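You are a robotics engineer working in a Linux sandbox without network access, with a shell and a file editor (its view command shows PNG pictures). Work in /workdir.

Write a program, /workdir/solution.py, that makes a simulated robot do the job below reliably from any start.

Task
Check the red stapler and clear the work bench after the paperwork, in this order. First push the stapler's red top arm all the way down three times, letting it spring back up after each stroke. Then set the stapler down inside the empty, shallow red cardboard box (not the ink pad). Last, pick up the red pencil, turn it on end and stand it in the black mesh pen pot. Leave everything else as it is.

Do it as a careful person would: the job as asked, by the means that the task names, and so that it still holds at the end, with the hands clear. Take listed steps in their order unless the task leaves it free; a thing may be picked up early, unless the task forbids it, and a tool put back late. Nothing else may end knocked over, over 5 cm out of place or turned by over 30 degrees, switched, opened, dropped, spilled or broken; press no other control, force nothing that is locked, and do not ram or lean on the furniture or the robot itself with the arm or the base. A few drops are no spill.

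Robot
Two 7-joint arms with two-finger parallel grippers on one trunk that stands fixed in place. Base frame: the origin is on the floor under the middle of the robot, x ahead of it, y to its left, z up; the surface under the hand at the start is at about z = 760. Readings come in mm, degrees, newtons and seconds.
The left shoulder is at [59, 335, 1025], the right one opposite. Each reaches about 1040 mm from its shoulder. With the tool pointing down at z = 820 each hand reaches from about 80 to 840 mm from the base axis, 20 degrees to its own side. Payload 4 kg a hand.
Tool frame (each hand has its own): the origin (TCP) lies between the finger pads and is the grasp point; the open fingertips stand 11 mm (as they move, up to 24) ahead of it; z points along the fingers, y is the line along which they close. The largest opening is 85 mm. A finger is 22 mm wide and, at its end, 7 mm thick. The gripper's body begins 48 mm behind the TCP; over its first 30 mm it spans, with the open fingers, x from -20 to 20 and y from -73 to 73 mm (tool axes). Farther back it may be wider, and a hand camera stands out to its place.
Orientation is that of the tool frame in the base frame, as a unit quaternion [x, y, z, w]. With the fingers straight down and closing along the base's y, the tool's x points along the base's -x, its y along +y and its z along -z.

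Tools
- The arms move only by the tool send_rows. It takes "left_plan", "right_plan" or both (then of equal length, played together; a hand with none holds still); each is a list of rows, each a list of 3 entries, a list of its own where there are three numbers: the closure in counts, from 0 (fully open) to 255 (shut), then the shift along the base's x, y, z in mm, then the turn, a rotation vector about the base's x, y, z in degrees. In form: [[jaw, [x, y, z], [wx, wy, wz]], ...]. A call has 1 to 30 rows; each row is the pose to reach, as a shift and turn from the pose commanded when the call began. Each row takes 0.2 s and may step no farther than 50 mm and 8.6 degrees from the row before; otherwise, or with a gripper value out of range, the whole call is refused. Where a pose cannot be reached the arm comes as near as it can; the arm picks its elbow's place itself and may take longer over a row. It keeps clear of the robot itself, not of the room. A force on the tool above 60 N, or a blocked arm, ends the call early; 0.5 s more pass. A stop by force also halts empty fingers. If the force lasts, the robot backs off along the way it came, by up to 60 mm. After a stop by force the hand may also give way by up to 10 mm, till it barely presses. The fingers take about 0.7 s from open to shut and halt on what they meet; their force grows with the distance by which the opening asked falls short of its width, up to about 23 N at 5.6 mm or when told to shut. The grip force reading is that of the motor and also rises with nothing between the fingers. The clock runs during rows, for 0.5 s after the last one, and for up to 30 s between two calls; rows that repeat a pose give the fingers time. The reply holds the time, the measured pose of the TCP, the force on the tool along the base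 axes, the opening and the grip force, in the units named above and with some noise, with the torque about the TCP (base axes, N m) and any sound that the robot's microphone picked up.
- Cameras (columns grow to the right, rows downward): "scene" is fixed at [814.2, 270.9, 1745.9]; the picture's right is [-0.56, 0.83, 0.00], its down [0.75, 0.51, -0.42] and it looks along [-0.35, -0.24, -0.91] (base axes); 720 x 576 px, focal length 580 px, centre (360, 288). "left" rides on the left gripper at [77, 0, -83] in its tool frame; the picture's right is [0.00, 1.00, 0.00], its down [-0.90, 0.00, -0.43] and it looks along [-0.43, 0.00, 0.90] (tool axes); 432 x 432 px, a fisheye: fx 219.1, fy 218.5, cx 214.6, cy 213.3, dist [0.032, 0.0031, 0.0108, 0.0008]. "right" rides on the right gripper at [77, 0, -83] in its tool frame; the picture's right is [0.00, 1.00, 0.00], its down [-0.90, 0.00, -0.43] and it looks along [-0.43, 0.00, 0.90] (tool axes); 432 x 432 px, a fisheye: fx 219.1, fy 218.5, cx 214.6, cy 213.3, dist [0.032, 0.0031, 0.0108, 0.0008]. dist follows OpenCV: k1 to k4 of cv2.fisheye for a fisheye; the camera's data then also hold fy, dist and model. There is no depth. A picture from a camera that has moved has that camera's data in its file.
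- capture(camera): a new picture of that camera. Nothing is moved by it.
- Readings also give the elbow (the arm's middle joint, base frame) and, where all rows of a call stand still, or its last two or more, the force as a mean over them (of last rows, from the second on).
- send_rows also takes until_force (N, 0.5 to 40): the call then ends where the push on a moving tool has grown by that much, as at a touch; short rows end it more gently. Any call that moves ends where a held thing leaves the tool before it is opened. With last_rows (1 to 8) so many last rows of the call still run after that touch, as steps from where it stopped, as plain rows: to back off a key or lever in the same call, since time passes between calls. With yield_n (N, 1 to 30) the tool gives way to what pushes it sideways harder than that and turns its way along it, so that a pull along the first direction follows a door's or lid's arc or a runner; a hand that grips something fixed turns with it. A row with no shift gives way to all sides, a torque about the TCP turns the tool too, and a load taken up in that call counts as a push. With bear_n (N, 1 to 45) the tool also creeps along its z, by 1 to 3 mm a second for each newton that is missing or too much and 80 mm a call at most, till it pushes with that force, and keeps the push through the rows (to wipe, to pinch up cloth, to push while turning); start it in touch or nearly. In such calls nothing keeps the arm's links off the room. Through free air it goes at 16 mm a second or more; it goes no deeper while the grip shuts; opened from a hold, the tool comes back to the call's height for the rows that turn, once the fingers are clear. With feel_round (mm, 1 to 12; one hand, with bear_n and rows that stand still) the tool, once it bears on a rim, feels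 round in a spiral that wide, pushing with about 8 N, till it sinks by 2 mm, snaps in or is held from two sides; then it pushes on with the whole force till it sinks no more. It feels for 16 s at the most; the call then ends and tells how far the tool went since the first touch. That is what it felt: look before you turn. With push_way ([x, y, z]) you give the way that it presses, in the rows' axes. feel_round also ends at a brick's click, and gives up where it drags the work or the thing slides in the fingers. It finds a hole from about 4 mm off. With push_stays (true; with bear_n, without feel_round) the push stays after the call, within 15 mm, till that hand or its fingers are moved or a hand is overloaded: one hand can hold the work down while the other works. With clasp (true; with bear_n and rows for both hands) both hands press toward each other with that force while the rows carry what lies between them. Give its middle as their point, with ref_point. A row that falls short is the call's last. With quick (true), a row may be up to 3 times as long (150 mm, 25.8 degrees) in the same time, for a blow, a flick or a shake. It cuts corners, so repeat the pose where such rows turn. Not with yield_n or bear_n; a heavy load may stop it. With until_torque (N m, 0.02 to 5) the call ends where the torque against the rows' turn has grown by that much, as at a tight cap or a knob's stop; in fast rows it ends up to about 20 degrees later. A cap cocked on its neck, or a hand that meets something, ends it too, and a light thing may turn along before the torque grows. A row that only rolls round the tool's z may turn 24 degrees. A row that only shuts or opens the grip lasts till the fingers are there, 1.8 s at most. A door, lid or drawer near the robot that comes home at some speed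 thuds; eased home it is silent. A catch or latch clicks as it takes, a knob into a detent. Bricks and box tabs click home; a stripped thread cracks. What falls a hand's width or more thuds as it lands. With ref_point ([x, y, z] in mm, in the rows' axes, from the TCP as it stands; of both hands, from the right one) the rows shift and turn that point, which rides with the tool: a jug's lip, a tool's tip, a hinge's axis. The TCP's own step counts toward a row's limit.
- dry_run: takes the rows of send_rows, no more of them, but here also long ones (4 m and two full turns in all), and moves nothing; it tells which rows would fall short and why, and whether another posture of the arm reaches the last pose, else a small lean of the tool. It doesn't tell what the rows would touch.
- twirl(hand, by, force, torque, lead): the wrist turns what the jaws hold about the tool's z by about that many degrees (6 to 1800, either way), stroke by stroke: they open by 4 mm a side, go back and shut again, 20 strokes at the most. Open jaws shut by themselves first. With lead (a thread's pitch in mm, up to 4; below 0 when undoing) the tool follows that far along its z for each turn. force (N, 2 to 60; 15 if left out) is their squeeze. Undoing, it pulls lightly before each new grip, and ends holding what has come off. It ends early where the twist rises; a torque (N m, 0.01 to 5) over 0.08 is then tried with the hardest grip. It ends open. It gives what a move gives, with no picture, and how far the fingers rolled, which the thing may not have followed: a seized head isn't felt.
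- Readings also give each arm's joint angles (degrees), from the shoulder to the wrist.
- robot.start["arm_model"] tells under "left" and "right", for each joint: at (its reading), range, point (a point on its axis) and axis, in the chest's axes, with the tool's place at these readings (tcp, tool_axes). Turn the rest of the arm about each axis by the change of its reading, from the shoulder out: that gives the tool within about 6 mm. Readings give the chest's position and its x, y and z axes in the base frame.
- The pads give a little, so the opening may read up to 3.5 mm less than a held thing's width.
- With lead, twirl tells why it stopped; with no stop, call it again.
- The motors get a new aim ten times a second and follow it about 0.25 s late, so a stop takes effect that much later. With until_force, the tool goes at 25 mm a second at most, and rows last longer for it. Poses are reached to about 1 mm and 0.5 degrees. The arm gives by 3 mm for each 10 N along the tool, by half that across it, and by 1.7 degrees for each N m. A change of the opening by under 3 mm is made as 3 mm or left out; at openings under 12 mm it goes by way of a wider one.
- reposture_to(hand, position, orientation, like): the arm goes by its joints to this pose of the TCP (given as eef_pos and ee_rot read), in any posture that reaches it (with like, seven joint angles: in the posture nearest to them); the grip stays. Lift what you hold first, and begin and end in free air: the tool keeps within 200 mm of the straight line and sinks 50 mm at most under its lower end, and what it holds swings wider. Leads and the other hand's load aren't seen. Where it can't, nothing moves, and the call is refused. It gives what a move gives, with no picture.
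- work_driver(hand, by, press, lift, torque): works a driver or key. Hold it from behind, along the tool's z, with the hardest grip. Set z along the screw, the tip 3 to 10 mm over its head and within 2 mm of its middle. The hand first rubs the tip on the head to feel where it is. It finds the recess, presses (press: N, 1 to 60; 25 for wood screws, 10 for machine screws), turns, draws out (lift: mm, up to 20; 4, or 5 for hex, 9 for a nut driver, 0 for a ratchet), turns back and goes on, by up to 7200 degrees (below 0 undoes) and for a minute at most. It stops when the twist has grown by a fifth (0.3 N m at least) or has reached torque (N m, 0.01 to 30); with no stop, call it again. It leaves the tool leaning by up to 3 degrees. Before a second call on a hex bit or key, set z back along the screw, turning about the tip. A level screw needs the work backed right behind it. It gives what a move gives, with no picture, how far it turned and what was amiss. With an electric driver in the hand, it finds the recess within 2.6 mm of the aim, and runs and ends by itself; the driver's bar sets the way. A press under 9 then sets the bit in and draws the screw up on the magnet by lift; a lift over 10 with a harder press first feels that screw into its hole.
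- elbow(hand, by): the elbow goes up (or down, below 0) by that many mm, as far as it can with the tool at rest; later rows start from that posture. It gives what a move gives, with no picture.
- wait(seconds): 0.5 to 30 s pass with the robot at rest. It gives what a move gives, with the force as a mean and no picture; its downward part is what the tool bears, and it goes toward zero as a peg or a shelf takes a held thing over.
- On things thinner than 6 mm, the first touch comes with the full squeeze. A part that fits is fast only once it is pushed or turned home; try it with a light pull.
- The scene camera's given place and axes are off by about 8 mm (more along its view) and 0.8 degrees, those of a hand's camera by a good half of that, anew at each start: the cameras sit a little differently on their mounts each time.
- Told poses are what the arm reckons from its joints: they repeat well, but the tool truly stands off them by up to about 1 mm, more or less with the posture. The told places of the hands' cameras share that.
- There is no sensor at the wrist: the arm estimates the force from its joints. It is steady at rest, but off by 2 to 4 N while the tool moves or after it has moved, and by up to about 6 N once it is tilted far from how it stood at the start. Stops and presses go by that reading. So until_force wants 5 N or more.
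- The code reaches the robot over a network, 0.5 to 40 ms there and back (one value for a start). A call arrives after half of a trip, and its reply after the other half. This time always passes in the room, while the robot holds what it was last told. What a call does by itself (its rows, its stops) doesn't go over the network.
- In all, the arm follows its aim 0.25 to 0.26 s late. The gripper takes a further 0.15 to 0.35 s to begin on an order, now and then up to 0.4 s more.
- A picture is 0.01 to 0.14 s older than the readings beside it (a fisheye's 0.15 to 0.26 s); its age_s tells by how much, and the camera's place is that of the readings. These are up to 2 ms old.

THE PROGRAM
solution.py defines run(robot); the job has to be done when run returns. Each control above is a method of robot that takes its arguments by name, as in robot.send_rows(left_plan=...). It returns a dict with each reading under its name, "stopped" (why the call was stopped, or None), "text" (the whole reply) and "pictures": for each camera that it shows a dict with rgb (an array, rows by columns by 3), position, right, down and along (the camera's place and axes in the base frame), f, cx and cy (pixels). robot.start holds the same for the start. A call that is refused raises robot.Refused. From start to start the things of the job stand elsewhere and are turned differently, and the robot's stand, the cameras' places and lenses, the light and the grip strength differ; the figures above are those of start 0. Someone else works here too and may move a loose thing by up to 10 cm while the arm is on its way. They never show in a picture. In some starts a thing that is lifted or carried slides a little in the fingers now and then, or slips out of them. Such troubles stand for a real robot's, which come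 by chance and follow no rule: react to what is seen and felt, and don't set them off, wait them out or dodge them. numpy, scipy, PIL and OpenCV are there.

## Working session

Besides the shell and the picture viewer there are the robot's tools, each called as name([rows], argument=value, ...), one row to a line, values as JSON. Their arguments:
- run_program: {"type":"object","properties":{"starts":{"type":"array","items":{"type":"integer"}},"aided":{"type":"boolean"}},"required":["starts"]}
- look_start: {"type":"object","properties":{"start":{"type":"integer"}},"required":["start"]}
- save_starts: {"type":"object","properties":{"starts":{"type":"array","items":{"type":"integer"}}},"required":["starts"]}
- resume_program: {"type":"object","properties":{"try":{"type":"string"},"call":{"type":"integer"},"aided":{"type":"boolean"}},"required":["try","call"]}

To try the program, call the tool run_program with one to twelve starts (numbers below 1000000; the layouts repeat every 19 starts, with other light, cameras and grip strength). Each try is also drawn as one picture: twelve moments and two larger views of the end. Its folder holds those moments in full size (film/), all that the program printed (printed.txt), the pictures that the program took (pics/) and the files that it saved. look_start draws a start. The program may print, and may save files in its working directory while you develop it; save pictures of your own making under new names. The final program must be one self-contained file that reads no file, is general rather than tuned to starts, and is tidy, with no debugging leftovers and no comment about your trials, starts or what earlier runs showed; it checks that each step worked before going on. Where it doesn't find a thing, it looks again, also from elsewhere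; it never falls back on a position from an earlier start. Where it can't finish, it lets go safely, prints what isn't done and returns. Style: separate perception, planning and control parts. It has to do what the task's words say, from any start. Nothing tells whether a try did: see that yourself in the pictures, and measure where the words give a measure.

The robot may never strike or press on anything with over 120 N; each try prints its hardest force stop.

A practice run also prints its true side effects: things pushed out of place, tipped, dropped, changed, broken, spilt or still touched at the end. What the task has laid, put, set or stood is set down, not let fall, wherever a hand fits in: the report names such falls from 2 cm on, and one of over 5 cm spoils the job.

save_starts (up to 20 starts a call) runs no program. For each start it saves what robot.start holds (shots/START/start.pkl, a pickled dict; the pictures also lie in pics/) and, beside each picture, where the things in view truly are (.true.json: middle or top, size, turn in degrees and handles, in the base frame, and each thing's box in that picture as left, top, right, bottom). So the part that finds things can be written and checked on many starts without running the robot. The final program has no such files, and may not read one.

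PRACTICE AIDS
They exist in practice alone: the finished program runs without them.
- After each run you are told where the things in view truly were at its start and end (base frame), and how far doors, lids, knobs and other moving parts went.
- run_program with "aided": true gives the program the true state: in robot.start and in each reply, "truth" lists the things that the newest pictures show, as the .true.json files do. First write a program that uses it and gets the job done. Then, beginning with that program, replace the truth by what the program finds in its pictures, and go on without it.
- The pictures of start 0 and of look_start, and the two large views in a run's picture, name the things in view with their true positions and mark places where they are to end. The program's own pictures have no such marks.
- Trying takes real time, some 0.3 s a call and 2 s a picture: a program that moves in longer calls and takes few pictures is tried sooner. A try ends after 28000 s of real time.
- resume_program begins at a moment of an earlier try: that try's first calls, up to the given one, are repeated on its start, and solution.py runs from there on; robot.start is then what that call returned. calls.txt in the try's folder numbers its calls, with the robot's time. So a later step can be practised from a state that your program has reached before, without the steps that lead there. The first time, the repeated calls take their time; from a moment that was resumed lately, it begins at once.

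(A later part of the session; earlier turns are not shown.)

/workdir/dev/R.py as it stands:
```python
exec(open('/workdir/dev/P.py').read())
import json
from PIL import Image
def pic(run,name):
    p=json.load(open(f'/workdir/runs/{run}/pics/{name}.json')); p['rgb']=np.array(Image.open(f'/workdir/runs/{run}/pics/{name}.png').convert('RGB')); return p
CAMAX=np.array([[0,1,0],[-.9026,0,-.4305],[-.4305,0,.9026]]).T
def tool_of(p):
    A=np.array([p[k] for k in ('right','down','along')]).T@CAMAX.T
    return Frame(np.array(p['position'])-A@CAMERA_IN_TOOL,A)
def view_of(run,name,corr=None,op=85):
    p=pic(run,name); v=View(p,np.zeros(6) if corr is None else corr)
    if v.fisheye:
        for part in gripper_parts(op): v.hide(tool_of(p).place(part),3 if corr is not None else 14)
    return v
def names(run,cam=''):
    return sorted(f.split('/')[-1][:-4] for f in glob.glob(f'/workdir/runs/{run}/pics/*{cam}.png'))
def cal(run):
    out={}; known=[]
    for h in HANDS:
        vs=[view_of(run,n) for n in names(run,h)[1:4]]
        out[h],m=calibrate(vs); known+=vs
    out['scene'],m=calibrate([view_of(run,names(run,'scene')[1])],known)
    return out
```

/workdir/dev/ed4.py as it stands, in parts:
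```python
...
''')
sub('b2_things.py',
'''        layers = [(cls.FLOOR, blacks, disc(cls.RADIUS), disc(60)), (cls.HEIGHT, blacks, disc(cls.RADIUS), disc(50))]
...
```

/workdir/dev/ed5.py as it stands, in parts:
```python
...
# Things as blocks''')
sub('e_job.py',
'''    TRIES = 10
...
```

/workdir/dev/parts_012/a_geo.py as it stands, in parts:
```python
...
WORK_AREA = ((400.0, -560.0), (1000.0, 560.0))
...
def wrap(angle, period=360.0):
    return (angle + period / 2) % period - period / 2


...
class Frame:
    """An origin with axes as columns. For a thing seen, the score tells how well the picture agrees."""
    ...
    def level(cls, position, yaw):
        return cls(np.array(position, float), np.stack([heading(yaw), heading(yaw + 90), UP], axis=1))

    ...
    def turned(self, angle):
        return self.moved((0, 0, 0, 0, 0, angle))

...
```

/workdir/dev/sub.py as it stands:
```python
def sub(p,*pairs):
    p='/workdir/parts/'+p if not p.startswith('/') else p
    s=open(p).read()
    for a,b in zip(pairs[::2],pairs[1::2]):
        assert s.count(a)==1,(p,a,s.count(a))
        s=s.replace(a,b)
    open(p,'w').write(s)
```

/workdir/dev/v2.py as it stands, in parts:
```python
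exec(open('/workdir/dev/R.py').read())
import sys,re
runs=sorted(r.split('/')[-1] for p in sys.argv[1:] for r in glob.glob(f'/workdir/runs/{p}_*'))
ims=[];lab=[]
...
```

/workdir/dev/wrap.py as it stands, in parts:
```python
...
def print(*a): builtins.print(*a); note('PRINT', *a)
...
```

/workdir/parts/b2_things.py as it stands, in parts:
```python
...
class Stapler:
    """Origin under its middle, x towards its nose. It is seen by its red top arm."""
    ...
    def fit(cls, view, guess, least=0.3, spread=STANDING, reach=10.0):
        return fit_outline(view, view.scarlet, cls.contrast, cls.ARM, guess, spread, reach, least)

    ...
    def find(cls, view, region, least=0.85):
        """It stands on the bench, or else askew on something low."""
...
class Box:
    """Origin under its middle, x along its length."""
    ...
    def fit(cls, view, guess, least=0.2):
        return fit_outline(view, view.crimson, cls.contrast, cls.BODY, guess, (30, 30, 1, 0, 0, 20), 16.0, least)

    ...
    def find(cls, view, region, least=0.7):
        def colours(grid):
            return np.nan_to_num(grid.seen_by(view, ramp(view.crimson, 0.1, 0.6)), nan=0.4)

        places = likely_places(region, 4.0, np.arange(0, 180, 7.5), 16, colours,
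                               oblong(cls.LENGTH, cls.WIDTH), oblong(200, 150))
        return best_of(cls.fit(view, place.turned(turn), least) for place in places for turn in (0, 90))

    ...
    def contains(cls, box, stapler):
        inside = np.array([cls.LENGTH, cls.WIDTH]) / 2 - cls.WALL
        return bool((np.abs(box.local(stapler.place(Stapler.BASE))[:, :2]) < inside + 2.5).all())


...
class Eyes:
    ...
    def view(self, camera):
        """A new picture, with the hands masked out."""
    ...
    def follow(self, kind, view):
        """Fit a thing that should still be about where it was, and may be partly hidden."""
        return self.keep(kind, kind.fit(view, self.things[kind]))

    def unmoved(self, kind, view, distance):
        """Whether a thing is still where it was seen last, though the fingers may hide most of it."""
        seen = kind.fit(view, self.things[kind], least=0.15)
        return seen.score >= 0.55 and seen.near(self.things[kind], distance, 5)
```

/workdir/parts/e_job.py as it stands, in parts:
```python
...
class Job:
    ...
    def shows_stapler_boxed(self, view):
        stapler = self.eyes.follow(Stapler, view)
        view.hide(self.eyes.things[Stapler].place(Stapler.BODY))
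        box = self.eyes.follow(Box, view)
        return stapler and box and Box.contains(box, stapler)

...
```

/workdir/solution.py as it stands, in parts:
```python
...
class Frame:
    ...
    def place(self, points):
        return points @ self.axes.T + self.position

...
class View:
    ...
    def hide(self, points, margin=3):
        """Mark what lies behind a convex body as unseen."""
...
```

```bash
cd /workdir && cat > dev/v3.py <<'E'
exec(open('/workdir/dev/R.py').read())
import sys
from multiprocessing import Pool
runs=sorted(r.split('/')[-1] for p in ('012','013','014','015','016') for r in glob.glob(f'/workdir/runs/{p}_*'))
def one(run):
    C=cal(run); ns=names(run); sc=names(run,'scene')
    v0=view_of(run,sc[1],C['scene']); box0=Box.find(v0,WORK_AREA)
    g0=Frame.level([*box0.position[:2],764],box0.yaw)
    neg=max(Stapler.fit(v0,g0.turned(t)).score for t in (0,180))
    out=[]
    for i,n in enumerate(ns[:-1]):
        cam=n.split('_')[1]
        if cam=='scene' or not ns[i+1].endswith('scene') or i<10: continue
        p=pic(run,n); tool=tool_of(p)
        if np.hypot(*(tool.position-box0.position)[:2])<40 and 880<tool.position[2]<930:
            v=view_of(run,n,C[cam],60); w=view_of(run,ns[i+1],C['scene'])
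            ss=[Stapler.fit(v,g0.turned(t)) for t in (0,180)]; k=int(ss[1].score>ss[0].score); s=ss[k]
            s2=Stapler.fit(w,g0.turned(180*k))
            out.append(f'{n} hand {s.score:.2f} d{np.hypot(*(s.position-g0.position)[:2]):.0f} scene {s2.score:.2f} d{np.hypot(*(s2.position-g0.position)[:2]):.0f}')
    return f'{run} empty {neg:.2f} '+' | '.join(out)
with Pool(4) as P:
    for l in P.imap(one,runs): print(l,flush=True)
E
nproc; OMP_NUM_THREADS=1 python dev/v3.py
```

```text
2
012_start18 empty 0.03 206_right hand 0.66 d2 scene 0.95 d1
012_start19 empty 0.19 156_left hand 0.82 d1 scene 0.69 d3
012_start20 empty 0.06 151_left hand 0.85 d1 scene 0.77 d3
012_start21 empty 0.04 116_right hand 0.88 d5 scene 0.83 d3
012_start22 empty 0.07 114_left hand 0.90 d1 scene 0.93 d4
012_start24 empty 0.04 112_left hand 0.90 d2 scene 0.87 d1
012_start27 empty 0.04 112_left hand 0.60 d4 scene 0.76 d2
012_start31 empty 0.04 126_right hand 0.91 d1 scene 0.79 d3
012_start32 empty 0.06 155_right hand 0.95 d1 scene 0.90 d1
012_start35 empty 0.08 113_left hand 0.88 d1 scene 0.88 d2
013_start18 empty 0.03 116_right hand 0.87 d3 scene 0.94 d2
013_start21 empty 0.04 130_right hand 0.90 d5 scene 0.80 d3
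013_start23 empty 0.07 119_left hand 0.71 d3 scene 0.92 d2
013_start25 empty 0.08 113_left hand 0.91 d3 scene 0.89 d3
013_start26 empty 0.42 115_left hand 0.89 d2 scene 0.75 d3
013_start28 empty 0.02 165_right hand 0.94 d7 scene 0.80 d3
013_start29 empty 0.43 115_right hand 0.75 d2 scene 0.72 d2
013_start30 empty 0.07 144_left hand 0.86 d0 scene 0.79 d2
013_start33 empty 0.03 136_left hand 0.90 d1 scene 0.56 d3
013_start34 empty 0.04 176_left hand 0.80 d3 scene 0.90 d1
013_start36 empty 0.06 121_right hand 0.96 d7 scene 0.89 d5
013_start39 empty 0.04 152_left hand 0.90 d1 scene 0.95 d2
014_start33 empty 0.03 156_left hand 0.78 d1 scene 0.54 d3
014_start34 empty 0.05 181_left hand 0.89 d1 scene 0.79 d0
014_start40 empty 0.41 116_right hand 0.97 d2 scene 0.91 d3
014_start41 empty 0.08 217_left hand 0.86 d1 scene 0.94 d2
014_start42 empty 0.04 138_left hand 0.92 d1 scene 0.74 d3
014_start43 empty 0.04 130_left hand 0.83 d4 scene 0.74 d3
014_start46 empty 0.03 119_left hand 0.85 d4 scene 0.84 d1
014_start47 empty 0.04 126_right hand 0.97 d5 scene 0.64 d3
014_start50 empty 0.05 132_right hand 0.83 d4 scene 0.95 d5
014_start51 empty 0.24 164_right hand 0.81 d2 scene 0.88 d2
014_start54 empty 0.10 124_left hand 0.84 d1 scene 0.97 d2
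014_start57 empty 0.07 172_left hand 0.91 d2 scene 0.78 d3
015_start58 empty 0.06 162_left hand 0.84 d0 scene 0.76 d1
015_start59 empty 0.04 119_right hand 0.94 d2 scene 0.70 d1
015_start60 empty 0.06 148_left hand 0.89 d2 scene 0.56 d2
015_start61 empty 0.09 118_left hand 0.66 d2 scene 0.91 d3
015_start62 empty 0.11 120_left hand 0.93 d3 scene 0.69 d2
015_start63 empty 0.43 118_left hand 0.86 d2 scene 0.88 d3
015_start64 empty 0.09 118_left hand 0.93 d3 scene 0.52 d3
015_start65 empty 0.08 116_left hand 0.56 d3 scene 0.45 d2 | 143_left hand 0.81 d1 scene 0.62 d3
015_start66 empty 0.05 124_right hand 0.94 d6 scene 0.90 d2
015_start67 empty 0.40 117_right hand 0.87 d2 scene 0.93 d2
016_start68 empty 0.05 160_left hand 0.83 d5 scene 0.61 d4
016_start69 empty 0.40 121_right hand 0.84 d2 scene 0.92 d2
016_start70 empty 0.04 134_right hand 0.93 d3 scene 0.51 d3
016_start71 empty 0.06 152_left hand 0.95 d4 scene 0.90 d3
016_start72 empty 0.05 156_left hand 0.86 d1 scene 0.92 d0
016_start73 empty 0.08 227_left hand 0.90 d2 scene 0.72 d1
016_start74 empty 0.05 119_right hand 0.94 d3 scene 0.88 d2
016_start75 empty 0.04 123_left hand 0.75 d1 scene 0.95 d1
016_start76 empty 0.43 148_left hand 0.92 d2 scene 0.82 d3
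```

```bash
cd /workdir && cat > dev/v4.py <<'E'
exec(open('/workdir/dev/R.py').read())
for run in '013_start26 013_start29 014_start40 014_start51 015_start63 015_start67 016_start69 016_start76 012_start19'.split():
    C=cal(run); sc=names(run,'scene')
    v0=view_of(run,sc[1],C['scene']); box0=Box.find(v0,WORK_AREA)
    g0=Frame.level([*box0.position[:2],764],box0.yaw)
    print(run,[(round(s.score,2),round(np.hypot(*(s.position-g0.position)[:2])),round(wrap(s.yaw-g0.yaw,180))) for s in (Stapler.fit(v0,g0.turned(t),least=0.15) for t in (0,180))])
E
python dev/v4.py; grep -n "def near" -A4 parts/a_geo.py
```

```text
013_start26 [(0.42, 11, -5), (0.4, 14, 4)]
013_start29 [(0.42, 17, -3), (0.43, 17, 3)]
014_start40 [(0.41, 14, -3), (0.35, 14, 3)]
014_start51 [(0.06, 3, -1), (0.24, 14, 7)]
015_start63 [(0.37, 12, 3), (0.43, 11, -4)]
015_start67 [(0.09, 8, -4), (0.4, 19, 2)]
016_start69 [(0.4, 18, -3), (0.36, 15, 3)]
016_start76 [(0.43, 16, -3), (0.42, 19, 3)]
012_start19 [(0.19, 18, 14), (0.16, 16, -15)]
137:    def near(self, other, distance, angle):
138-        """Whether it lies about where the other does, either way round."""
139-        return self.distance(other) <= distance and abs(wrap(self.yaw - other.yaw, 180)) <= angle
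140-
141-
```

```bash
cd /workdir && cp -r parts dev/parts_016 && cp solution.py dev/solution_016.py && cd dev && python - <<'E'
from sub import sub
sub('b2_things.py','''    def unmoved(self, kind, view, distance):
        """Whether a thing is still where it was seen last, though the fingers may hide most of it."""
        seen = kind.fit(view, self.things[kind], least=0.15)
        return seen.score >= 0.55 and''','''    def unmoved(self, kind, view, distance, sure=0.55):
        """Whether a thing is still where it was seen last, though the fingers may hide most of it."""
        seen = kind.fit(view, self.things[kind], least=0.15)
        return seen.score >= sure and''')
sub('e_job.py','''        stapler = self.eyes.follow(Stapler, view)
        view.hide(self.eyes.things[Stapler].place(Stapler.BODY))
        box = self.eyes.follow(Box, view)
        return stapler and box and Box.contains(box, stapler)''','''        """Red on red, its outline may be faint; that is enough if it lies where the stapler was set."""
        seen = self.eyes.follow(Stapler, view) or self.eyes.unmoved(Stapler, view, 7, sure=0.4)
        stapler = self.eyes.things[Stapler]
        view.hide(stapler.place(Stapler.BODY))
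        box = self.eyes.follow(Box, view)
        return seen and box and Box.contains(box, stapler)''')
E
cd /workdir && dev/build.sh && diff dev/solution_016.py solution.py; cat parts/c_plan.py
```

```text
ok
702c702
<     def unmoved(self, kind, view, distance):
---
>     def unmoved(self, kind, view, distance, sure=0.55):
705c705
<         return seen.score >= 0.55 and seen.near(self.things[kind], distance, 5)
---
>         return seen.score >= sure and seen.near(self.things[kind], distance, 5)
1388,1389c1388,1391
<         stapler = self.eyes.follow(Stapler, view)
<         view.hide(self.eyes.things[Stapler].place(Stapler.BODY))
---
>         """Red on red, its outline may be faint; that is enough if it lies where the stapler was set."""
>         seen = self.eyes.follow(Stapler, view) or self.eyes.unmoved(Stapler, view, 7, sure=0.4)
>         stapler = self.eyes.things[Stapler]
>         view.hide(stapler.place(Stapler.BODY))
1391c1393
<         return stapler and box and Box.contains(box, stapler)
---
>         return seen and box and Box.contains(box, stapler)


# ======================================================================================
# Planning
# ======================================================================================

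TRAVEL_Z = 950.0
PARK_JOINTS = np.radians([-10.0, 6.0, 0.0, 98.0, 0.0, 76.0, 100.0])
STAPLER_LIFT, PENCIL_LIFT, OVER_POT = 38.0, 45.0, 165.0
STAPLER_JAWS, PENCIL_JAWS = 62.0, 32.0
PRESS_SPOT = np.array([45.0, 0.0, 59.0])      # on the stapler
PINCH_SPOT = np.array([58.0, 0.0, 0.0])       # on the pencil
PINCH_POINT = np.array([6.0, 0.0, 21.0])      # between the fingertips
PINCHING_OUTLINE = np.vstack(gripper_parts(PENCIL_JAWS))
# Things as blocks: half length, half width, rounding of the corners, height.
BULK = {Stapler: (75, 19, 0, 62), Box: (85, 56, 0, Box.HEIGHT), Pot: (0, 0, 52, Pot.PENS_HEIGHT)}


def clearance(kind, frame, points):
    half_length, half_width, rounding, height = BULK[kind]
    local = frame.local(points)
    beside = np.linalg.norm(np.maximum(np.abs(local[..., :2]) - (half_length, half_width), 0), axis=-1)
    return np.maximum(beside - rounding, local[..., 2] - height)


class Kinematics:
    """One arm's chain, worked out for many postures at once."""

    def __init__(self, start, hand):
        model = start["arm_model"][hand]
        chest, origin = np.array(start["chest axes"]), np.array(start["chest position"])
        self.zero = np.radians(model["at"])
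        self.limits = np.radians(model["range"])
        self.points = np.array(model["point"]) @ chest + origin
        self.axes = np.array(model["axis"]) @ chest
        self.axes /= np.linalg.norm(self.axes, axis=1, keepdims=True)
        self.tcp = np.array(model["tcp"]) @ chest + origin
        self.tool = (np.array(model["tool_axes"]) @ chest).T
        self.shoulder = self.points[1]

    def forward(self, joints):
        """TCP, tool axes, and each joint's point and axis."""
        turn = np.tile(np.eye(3), (len(joints), 1, 1))
        shift = np.zeros((len(joints), 3))
        points, axes = [], []
        for i, (point, axis) in enumerate(zip(self.points, self.axes)):
            points.append(turn @ point + shift)
            axes.append(turn @ axis)
            angle = (joints[:, i] - self.zero[i])[:, None, None]
            cross = np.cross(np.eye(3), axis)
            turn = turn @ (np.eye(3) + np.sin(angle) * cross + (1 - np.cos(angle)) * cross @ cross)
            shift = points[-1] - turn @ point
        return turn @ self.tcp + shift, turn @ self.tool, np.stack(points, 1), np.stack(axes, 1)

    def follow(self, joints, position, rotation):
        """Least joint motion to a nearby pose, as the arm itself moves. Also gives what is
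        left of the way and the joints' points."""
        for _ in range(3):
            tcp, tool, points, axes = self.forward(joints)
            swing = np.cross(tool, rotation, axis=1).sum(axis=2) / 2
            error = np.hstack([(position - tcp) / 300, swing])
            columns = np.concatenate([np.cross(axes, tcp[:, None] - points) / 300, axes], axis=2)
            normal = columns.transpose(0, 2, 1) @ columns + 1e-3 * np.eye(6)
            joints = joints + (columns @ np.linalg.solve(normal, error[..., None]))[..., 0]
        return joints, 300 * np.linalg.norm(error, axis=1), points

    def skeleton(self, joints):
        """Points along the arm from the elbow to the TCP."""
        tcp, _, points, _ = self.forward(joints)
        elbow, wrist = points[:, 3], points[:, 5]
        return np.stack([a + (b - a) * t for a, b in ((elbow, wrist), (wrist, tcp))
                         for t in (0.0, 0.25, 0.5, 0.75, 1.0)], axis=1)


class Rehearsal:
    """Plays routes on an arm's model. The riders are points that go with the tool. They and the
    hand keep off the obstacles, but for a route's last leg, which leads to the work."""

    # Least and comfortable distance to: joint ends, full stretch, the other arm, things, the room.
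    LEAST = np.array([6.0, 15.0, 165.0, 8.0, 0.0])
    COMFORT = np.array([25.0, 30.0, 60.0, 15.0, 40.0])
    CLUTTER_HEIGHT, ELBOW_HEIGHT, SIDE_LIMIT = 30.0, 250.0, 580.0

    def __init__(self, chain, neighbour, obstacles, riders):
        self.chain, self.neighbour, self.obstacles = chain, neighbour, obstacles
        self.outline = np.vstack([HAND_OUTLINE, riders])

    def best(self, joints, routes, costs):
        """The index, poses and cost of the cheapest route, tried with the wrist going either way round."""
        origins = np.arange(len(routes))
        for leg in range(1, routes.shape[1]):
            turn = wrap(routes[:, leg, 3] - routes[:, leg - 1, 3])
            routes[:, leg, 3] = routes[:, leg - 1, 3] + turn
            other_way = routes.copy()
            other_way[:, leg, 3] -= 360 * np.sign(turn)
            worth = (np.abs(turn) > 15) & (np.abs(other_way[:, leg, 3] - routes[:, 0, 3]) < 350)
            routes, origins = np.concatenate([routes, other_way[worth]]), np.concatenate([origins, origins[worth]])
        totals = costs[origins] + self.play(joints, routes)
        best = totals.argmin()
        return origins[best], routes[best], totals[best]

    def play(self, joints, routes):
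        """Cost of each route: infinite where it cannot be driven, low where it is easy."""
        joints = np.tile(joints, (len(routes), 1))
        alive = np.arange(len(routes))
        effort, strain = np.zeros(len(routes)), np.zeros(len(routes))
        totals = np.full(len(routes), np.inf)
        allowed = None
        for leg in range(1, routes.shape[1]):
            ways = routes[:, leg] - routes[:, leg - 1]
            obstacles = self.obstacles if leg < routes.shape[1] - 1 else {}
            for share in np.linspace(0, 1, 1 + max(row_count(way, 40.0, 8.0) for way in ways[alive])):
                poses = routes[alive, leg - 1] + share * ways[alive]
                rotation = tool_axes(poses[:, 3], poses[:, 4])
                moved, error, points = self.chain.follow(joints[alive], poses[:, :3], rotation)
                travel = np.degrees(np.abs(moved - joints[alive])).max(axis=1)
                joints[alive] = moved
                outline = self.outline @ rotation.transpose(0, 2, 1) + poses[:, None, :3]
                spare = self.distances(moved, points, outline, obstacles) - self.LEAST
                if allowed is None:
                    allowed = np.minimum(spare[0] - 1.0, 0.0)    # a tight start may be left
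                effort[alive] += travel / 200
                strain[alive] = np.maximum(strain[alive], (np.maximum(1 - spare / self.COMFORT, 0) ** 2).sum(axis=1))
                alive = alive[(spare >= allowed).all(axis=1) & (error < 3.0) & (travel < 30.0)]
                if not len(alive):
                    return totals
        totals[alive] = effort[alive] + 3 * strain[alive]
        return totals

    def distances(self, joints, points, outline, obstacles):
        to_ends = np.minimum(joints - self.chain.limits[:, 0], self.chain.limits[:, 1] - joints)
        to_arm = np.linalg.norm(self.chain.skeleton(joints)[:, :, None] - self.neighbour, axis=3)
        to_things = outline[:, :len(HAND_OUTLINE), 2].min(axis=1) - BENCH_Z - self.CLUTTER_HEIGHT
        for kind, frame in obstacles.items():
            to_things = np.minimum(to_things, clearance(kind, frame, outline).min(axis=1))
        to_room = np.minimum(self.SIDE_LIMIT - np.abs(points[:, 3:, 1]).max(axis=1),
                             points[:, 3, 2] - BENCH_Z - self.ELBOW_HEIGHT)
        return np.stack([np.degrees(to_ends).min(axis=1), np.degrees(joints[:, 3]),
                         to_arm.min(axis=(1, 2)), to_things, to_room], axis=1)


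def way(here, goal):
    """Poses that lead an empty hand to a goal. A far one is reached by way of the travel height,
    where the arm's reach is shorter."""
    height = TRAVEL_Z if pose_gap(here, goal)[0] > 60 else 0.0
    return [pose + max(0.0, height - pose[2]) * np.array([-0.4, 0, 1, 0, 0]) for pose in (here, goal)] + [goal]


def park_pose(hand):
    return pose_of((400.0, 400.0 * SIDE[hand], 1060.0), -90.0 * SIDE[hand])


def lookouts(hand):
    """Poses from which a hand's camera sees the bench from different sides."""
    side = SIDE[hand]
    return [pose_with(np.array([x, side * y, z]), CAMERA_IN_TOOL, side * yaw, tilt)
            for x, y, z, yaw, tilt in ((690, 210, 1050, -90, 15), (590, -20, 1045, -10, 25), (680, 130, 1050, 60, 8))]


def relay_spots(things):
    """Places between the arms where the stapler might change hands, the best first."""
    spots = [Frame.level(point, yaw) for point in lattice(range(500, 690, 30), range(-150, 151, 25), (BENCH_Z,))
             for yaw in (0, 45, 90, 135)]
    spots = [spot for spot in spots if clearance(Box, things[Box], spot.place(Stapler.BASE)).min() > 30]
    if Pencil in things:
        spots = [spot for spot in spots if clearance(Stapler, spot, things[Pencil].place(Pencil.BODY)).min() > 25]
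    return sorted(spots, key=lambda spot: np.hypot(spot.position[0] - 580, spot.position[1]))


def setting_pose(held, goal):
    """The pose that sets a held thing level on a goal."""
    tilt = tilt_for(held.axes[:, 2])
    return pose_with(goal.position, held.position, goal.yaw - bearing(tool_axes(0.0, tilt) @ held.axes[:, 0]), tilt)


def pencil_foot(held):
    """The held pencil's free end and the direction from there to the grip, in the tool frame."""
    along = held.axes[:, 0]
    if along[0] < 0:
        return held.position + (Pencil.HALF + Pencil.POINT) * along, -along
    return held.position - Pencil.HALF * along, along


class Planner:
    """Lays out the ways of doing a move and picks the best that an arm can drive. A way is a cost
    and named stages, each a list of poses. A plan has these stages, its hand and its cost."""

    def __init__(self, start, arms, things):
        self.chains = {hand: Kinematics(start, hand) for hand in HANDS}
        self.arms, self.things = arms, things
        self.favour = np.zeros(3)

    def vary(self, setbacks):
        """After a few setbacks each try favours a new heading of the hand, for another view and another grip."""
        self.favour = 5 * heading(137.5 * setbacks) * (setbacks > 3)

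    def choose(self, hands, ways_of, avoid=(Pot,), riders=FINGER_OUTLINE):
        """The cheapest plan for one of the hands, or None."""
        obstacles = {kind: self.things[kind] for kind in avoid if kind in self.things}
        plans = []
        for hand in hands:
            here, other = self.arms.pose(hand), other_hand(hand)
            costs, ways = zip(*ways_of(hand, here))
            routes = np.array([np.vstack([here, *stages.values()]) for stages in ways])
            headings = heading(routes[:, len(next(iter(ways[0].values()))), 3])
            costs = costs - np.maximum(headings @ self.favour, 0)
            neighbour = self.chains[other].skeleton(self.arms.joints(other)[None])[0]
            rehearsal = Rehearsal(self.chains[hand], neighbour, obstacles, riders)
            index, route, cost = rehearsal.best(self.arms.joints(hand), routes, costs)
            if np.isfinite(cost):
                parts = np.split(route[1:], np.cumsum([len(poses) for poses in ways[index].values()]))
                plans.append(SimpleNamespace(hand=hand, cost=cost, **dict(zip(ways[index], parts))))
        return min(plans, key=lambda plan: plan.cost, default=None)

    def reach(self, hand, goal):
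        return self.choose([hand], lambda _, here: [(0, dict(move=way(here, goal)))], BULK)

    def outward(self, hand, frame):
        return bearing(frame.position - self.chains[hand].shoulder)

    def press(self, hands):
        """Shut fingers on the nose of the stapler's arm."""
        stapler = self.things[Stapler]

        def ways(_, here):
            for turn, tilt in itertools.product((0, 180, 90, -90), (0, 20)):
                fingertip = np.array([-tilt / 2, 0.0, finger_reach(0)])
                touch = pose_with(stapler.place(PRESS_SPOT), fingertip, stapler.yaw + turn, tilt)
                look = pose_of(stapler.position + 140 * UP, *touch[3:])
                yield tilt / 20 + turn % 180 / 180, dict(
                    look=way(here, look), ready=[raised(touch, 20)], touch=[touch], push=[raised(touch, -35)])

        return self.choose(hands, ways)

    def move_stapler(self, hands, goal, stapler=None):
        """Grip the stapler across its middle and set it on the goal, either way round."""
        stapler = stapler or self.things[Stapler]

        def ways(_, here):
            for turn, tilt, goal_turn in itertools.product((0, 180), (0, 15, 25), (0, 180)):
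                pitch = np.degrees(np.arcsin(stapler.turned(turn).axes[2, 0]))
                grip = pose_of(stapler.place((25 + 0.1 * tilt) * UP), stapler.yaw + turn, tilt + pitch)
                place = setting_pose(Frame.of_pose(grip).holding(stapler), goal.turned(goal_turn))
                yield tilt / 25, dict(
                    look=way(here, raised(grip, 115)), ready=[raised(grip, 68)], grip=[grip],
                    lift=[raised(grip, STAPLER_LIFT)], carry=[raised(place, STAPLER_LIFT)], place=[place])

        return self.choose(hands, ways)

    def relay(self, spots, goal):
        """The hand and the spot by which the stapler gets within the other hand's reach; None where
        one hand can take it all the way with ease."""
        direct = self.move_stapler(HANDS, goal)
        if direct and direct.cost < 3:
            return None
        relays = []
        for spot, hand in itertools.product(spots, HANDS):
            second = self.move_stapler([other_hand(hand)], goal, spot)
            first = second and self.move_stapler([hand], spot)
            if first:
                relays.append((first.cost + second.cost, hand, spot))
            if len(relays) == 5:
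                break
        return min(relays, key=lambda relay: relay[0])[1:] if relays else None

    def carry_stapler(self, hand, held, goal):
        """Low over the bench, or else over the pot."""
        def over(frame):
            return setting_pose(held, Frame.level([*frame.position[:2], BENCH_Z + STAPLER_LIFT], frame.yaw))

        def ways(_, here):
            first = over(Frame.of_pose(here).carrying(held))
            for turn, climb in itertools.product((0, 180), (0, 115)):
                last = over(goal.turned(turn))
                yield climb / 20, dict(carry=[raised(first, climb), raised(last, climb), last],
                                       place=[setting_pose(held, goal.turned(turn))])

        return self.choose([hand], ways, riders=held.place(Stapler.BODY))

    def view_pot(self):
        """A hand's camera straight over the pot."""
        pot = self.things[Pot]

        def ways(hand, here):
            for turn, tilt in itertools.product((0, -30, 30), (25, 40, 55)):
                look = pose_with(pot.position + 345 * UP, CAMERA_IN_TOOL, self.outward(hand, pot) + turn, tilt)
                yield abs(tilt - 35) / 40, dict(look=way(here, look))

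        return self.choose(HANDS, ways)

    def watch_pot(self, hand):
        """A hand's camera beside the pot, square to the hand that holds the pencil."""
        pot, holder_yaw = self.things[Pot], self.arms.pose(other_hand(hand))[3]

        def ways(_, here):
            stances = ((270, 180, 80, 0.0), (310, 0, -30, 0.5))    # facing the pot, or looking back at it
            for side, skew in itertools.product((-90, 90), (0, -20, 20, -35, 35)):
                away = holder_yaw + side + skew
                for distance, turn, tilt, cost in stances:
                    camera = pot.position + distance * heading(away) + 280 * UP
                    look = pose_with(camera, CAMERA_IN_TOOL, away + turn, tilt)
                    yield cost + abs(skew) / 30, dict(look=way(here, look))

        return self.choose([hand], ways)

    def move_pencil(self, hands, gap):
        """Pinch the pencil near one end, leaning over its length, and stand it on the other."""
        pencil = self.things[Pencil]

        def ways(hand, here):
            ends = ((180, 0.0), (0, 1.5))    # on its point it stays more upright
            for (turn, liking), leaning_look in itertools.product(ends, (False, True)):
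                end = pencil.turned(turn)
                grip = pose_with(end.place(PINCH_SPOT), PINCH_POINT, end.yaw, -15.0)
                lift = raised(grip, PENCIL_LIFT)
                room = clearance(Box, self.things[Box], end.place(PINCH_SPOT))
                look = raised(grip, 105) if leaning_look else pose_of(pencil.position + 130 * UP, end.yaw)
                picking = dict(look=way(here, look), ready=[raised(grip, 70)], grip=[grip], lift=[lift])
                for cost, stages in self.pencil_ways(hand, lift, Frame.of_pose(grip).holding(pencil), gap):
                    yield liking + 2 * leaning_look + 3 * ramp(room, 40, 25) + cost, {**picking, **stages}

        return self.choose(hands, ways, (Pot, Stapler), PINCHING_OUTLINE)

    def fetch_pencil(self, hands, spots):
        """Pinch the pencil by one end, leaning away from it, which reaches farther and into tighter
        places, and lay it on one of the spots. Fingers that shut askew turn it straight."""
        pencil = self.things[Pencil]

        def pinch(frame, skew, tilt):
            return pose_with(frame.place(-PINCH_SPOT), PINCH_POINT * (-1, 1, 1), frame.yaw + skew, tilt)

        def ways(_, here):
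            for turn, skew, tilt in itertools.product((0, 180), (0, -15, 15, -30, 30), (10, 22, 35)):
                grip = pinch(pencil.turned(turn), skew, tilt)
                for spot, spot_turn in itertools.product(spots[:2], (0, 180)):
                    place = pinch(spot.moved((0, 0, Pencil.RADIUS, 0, 0, spot_turn)), 0, tilt)
                    yield abs(skew) / 15 + tilt / 35, dict(
                        look=way(here, raised(grip, 105)), ready=[raised(grip, 70)], grip=[grip],
                        carry=[raised(grip, PENCIL_LIFT), raised(place, PENCIL_LIFT)], place=[place])

        return self.choose(hands, ways, BULK, PINCHING_OUTLINE) if spots else None

    def carry_pencil(self, hand, held, gap):
        return self.choose([hand], lambda _, here: self.pencil_ways(hand, here, held, gap), BULK,
                           held.place(Pencil.BODY))

    def pencil_ways(self, hand, lifted, held, gap):
        """Turn it on end with its foot low, raise it in front of the pot and bring it over."""
        def with_foot_at(pose, height):
            return raised(pose, BENCH_Z + height - Frame.of_pose(pose).place(foot)[2])

        pot, foot = self.things[Pot], pencil_foot(held)[0]
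        shoulder = self.chains[hand].shoulder
        drawn_in = shoulder + (lifted[:3] - shoulder) * min(1.0, 620 / np.hypot(*(lifted[:3] - shoulder)[:2]))
        for swing, height in itertools.product((0, -15, 15), (PENCIL_LIFT, 85.0, OVER_POT)):
            yaw = self.outward(hand, pot) + swing
            place = self.standing_pose(held, yaw, gap)
            swung = pose_of(drawn_in, yaw, 10.0)
            upright = pose_with(pot.position - 130 * heading(yaw), foot, yaw, place[4])
            low = [with_foot_at(pose, height) for pose in (lifted, swung, (swung + upright) / 2, upright)]
            yield max(0.0, abs(wrap(yaw - gap)) - 20) / 30 + abs(swing) / 60 + height / 60, dict(
                carry=low + [with_foot_at(upright, OVER_POT), with_foot_at(place, OVER_POT)], place=[place])

    def standing_pose(self, held, yaw, gap):
        """The pencil's foot in the gap beside the pens, its top leaning away from the hand, towards the rim."""
        foot, upward = pencil_foot(held)
        spot = self.things[Pot].position + 23 * heading(gap + np.clip(wrap(yaw - gap), -20, 20)) + Pot.FLOOR * UP
        return pose_with(spot, foot, yaw, tilt_for(upward) - 6)

    def insert_pencil(self, hand, held, gap):
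        def ways(_, here):
            for swing in (0, -12, 12):
                place = self.standing_pose(held, here[3] + swing, gap)
                over = raised(place, OVER_POT - Pot.FLOOR)
                yield abs(swing) / 8, dict(carry=[raised(here, max(0.0, over[2] - here[2])), over], place=[place])

        return self.choose([hand], ways, ())
```

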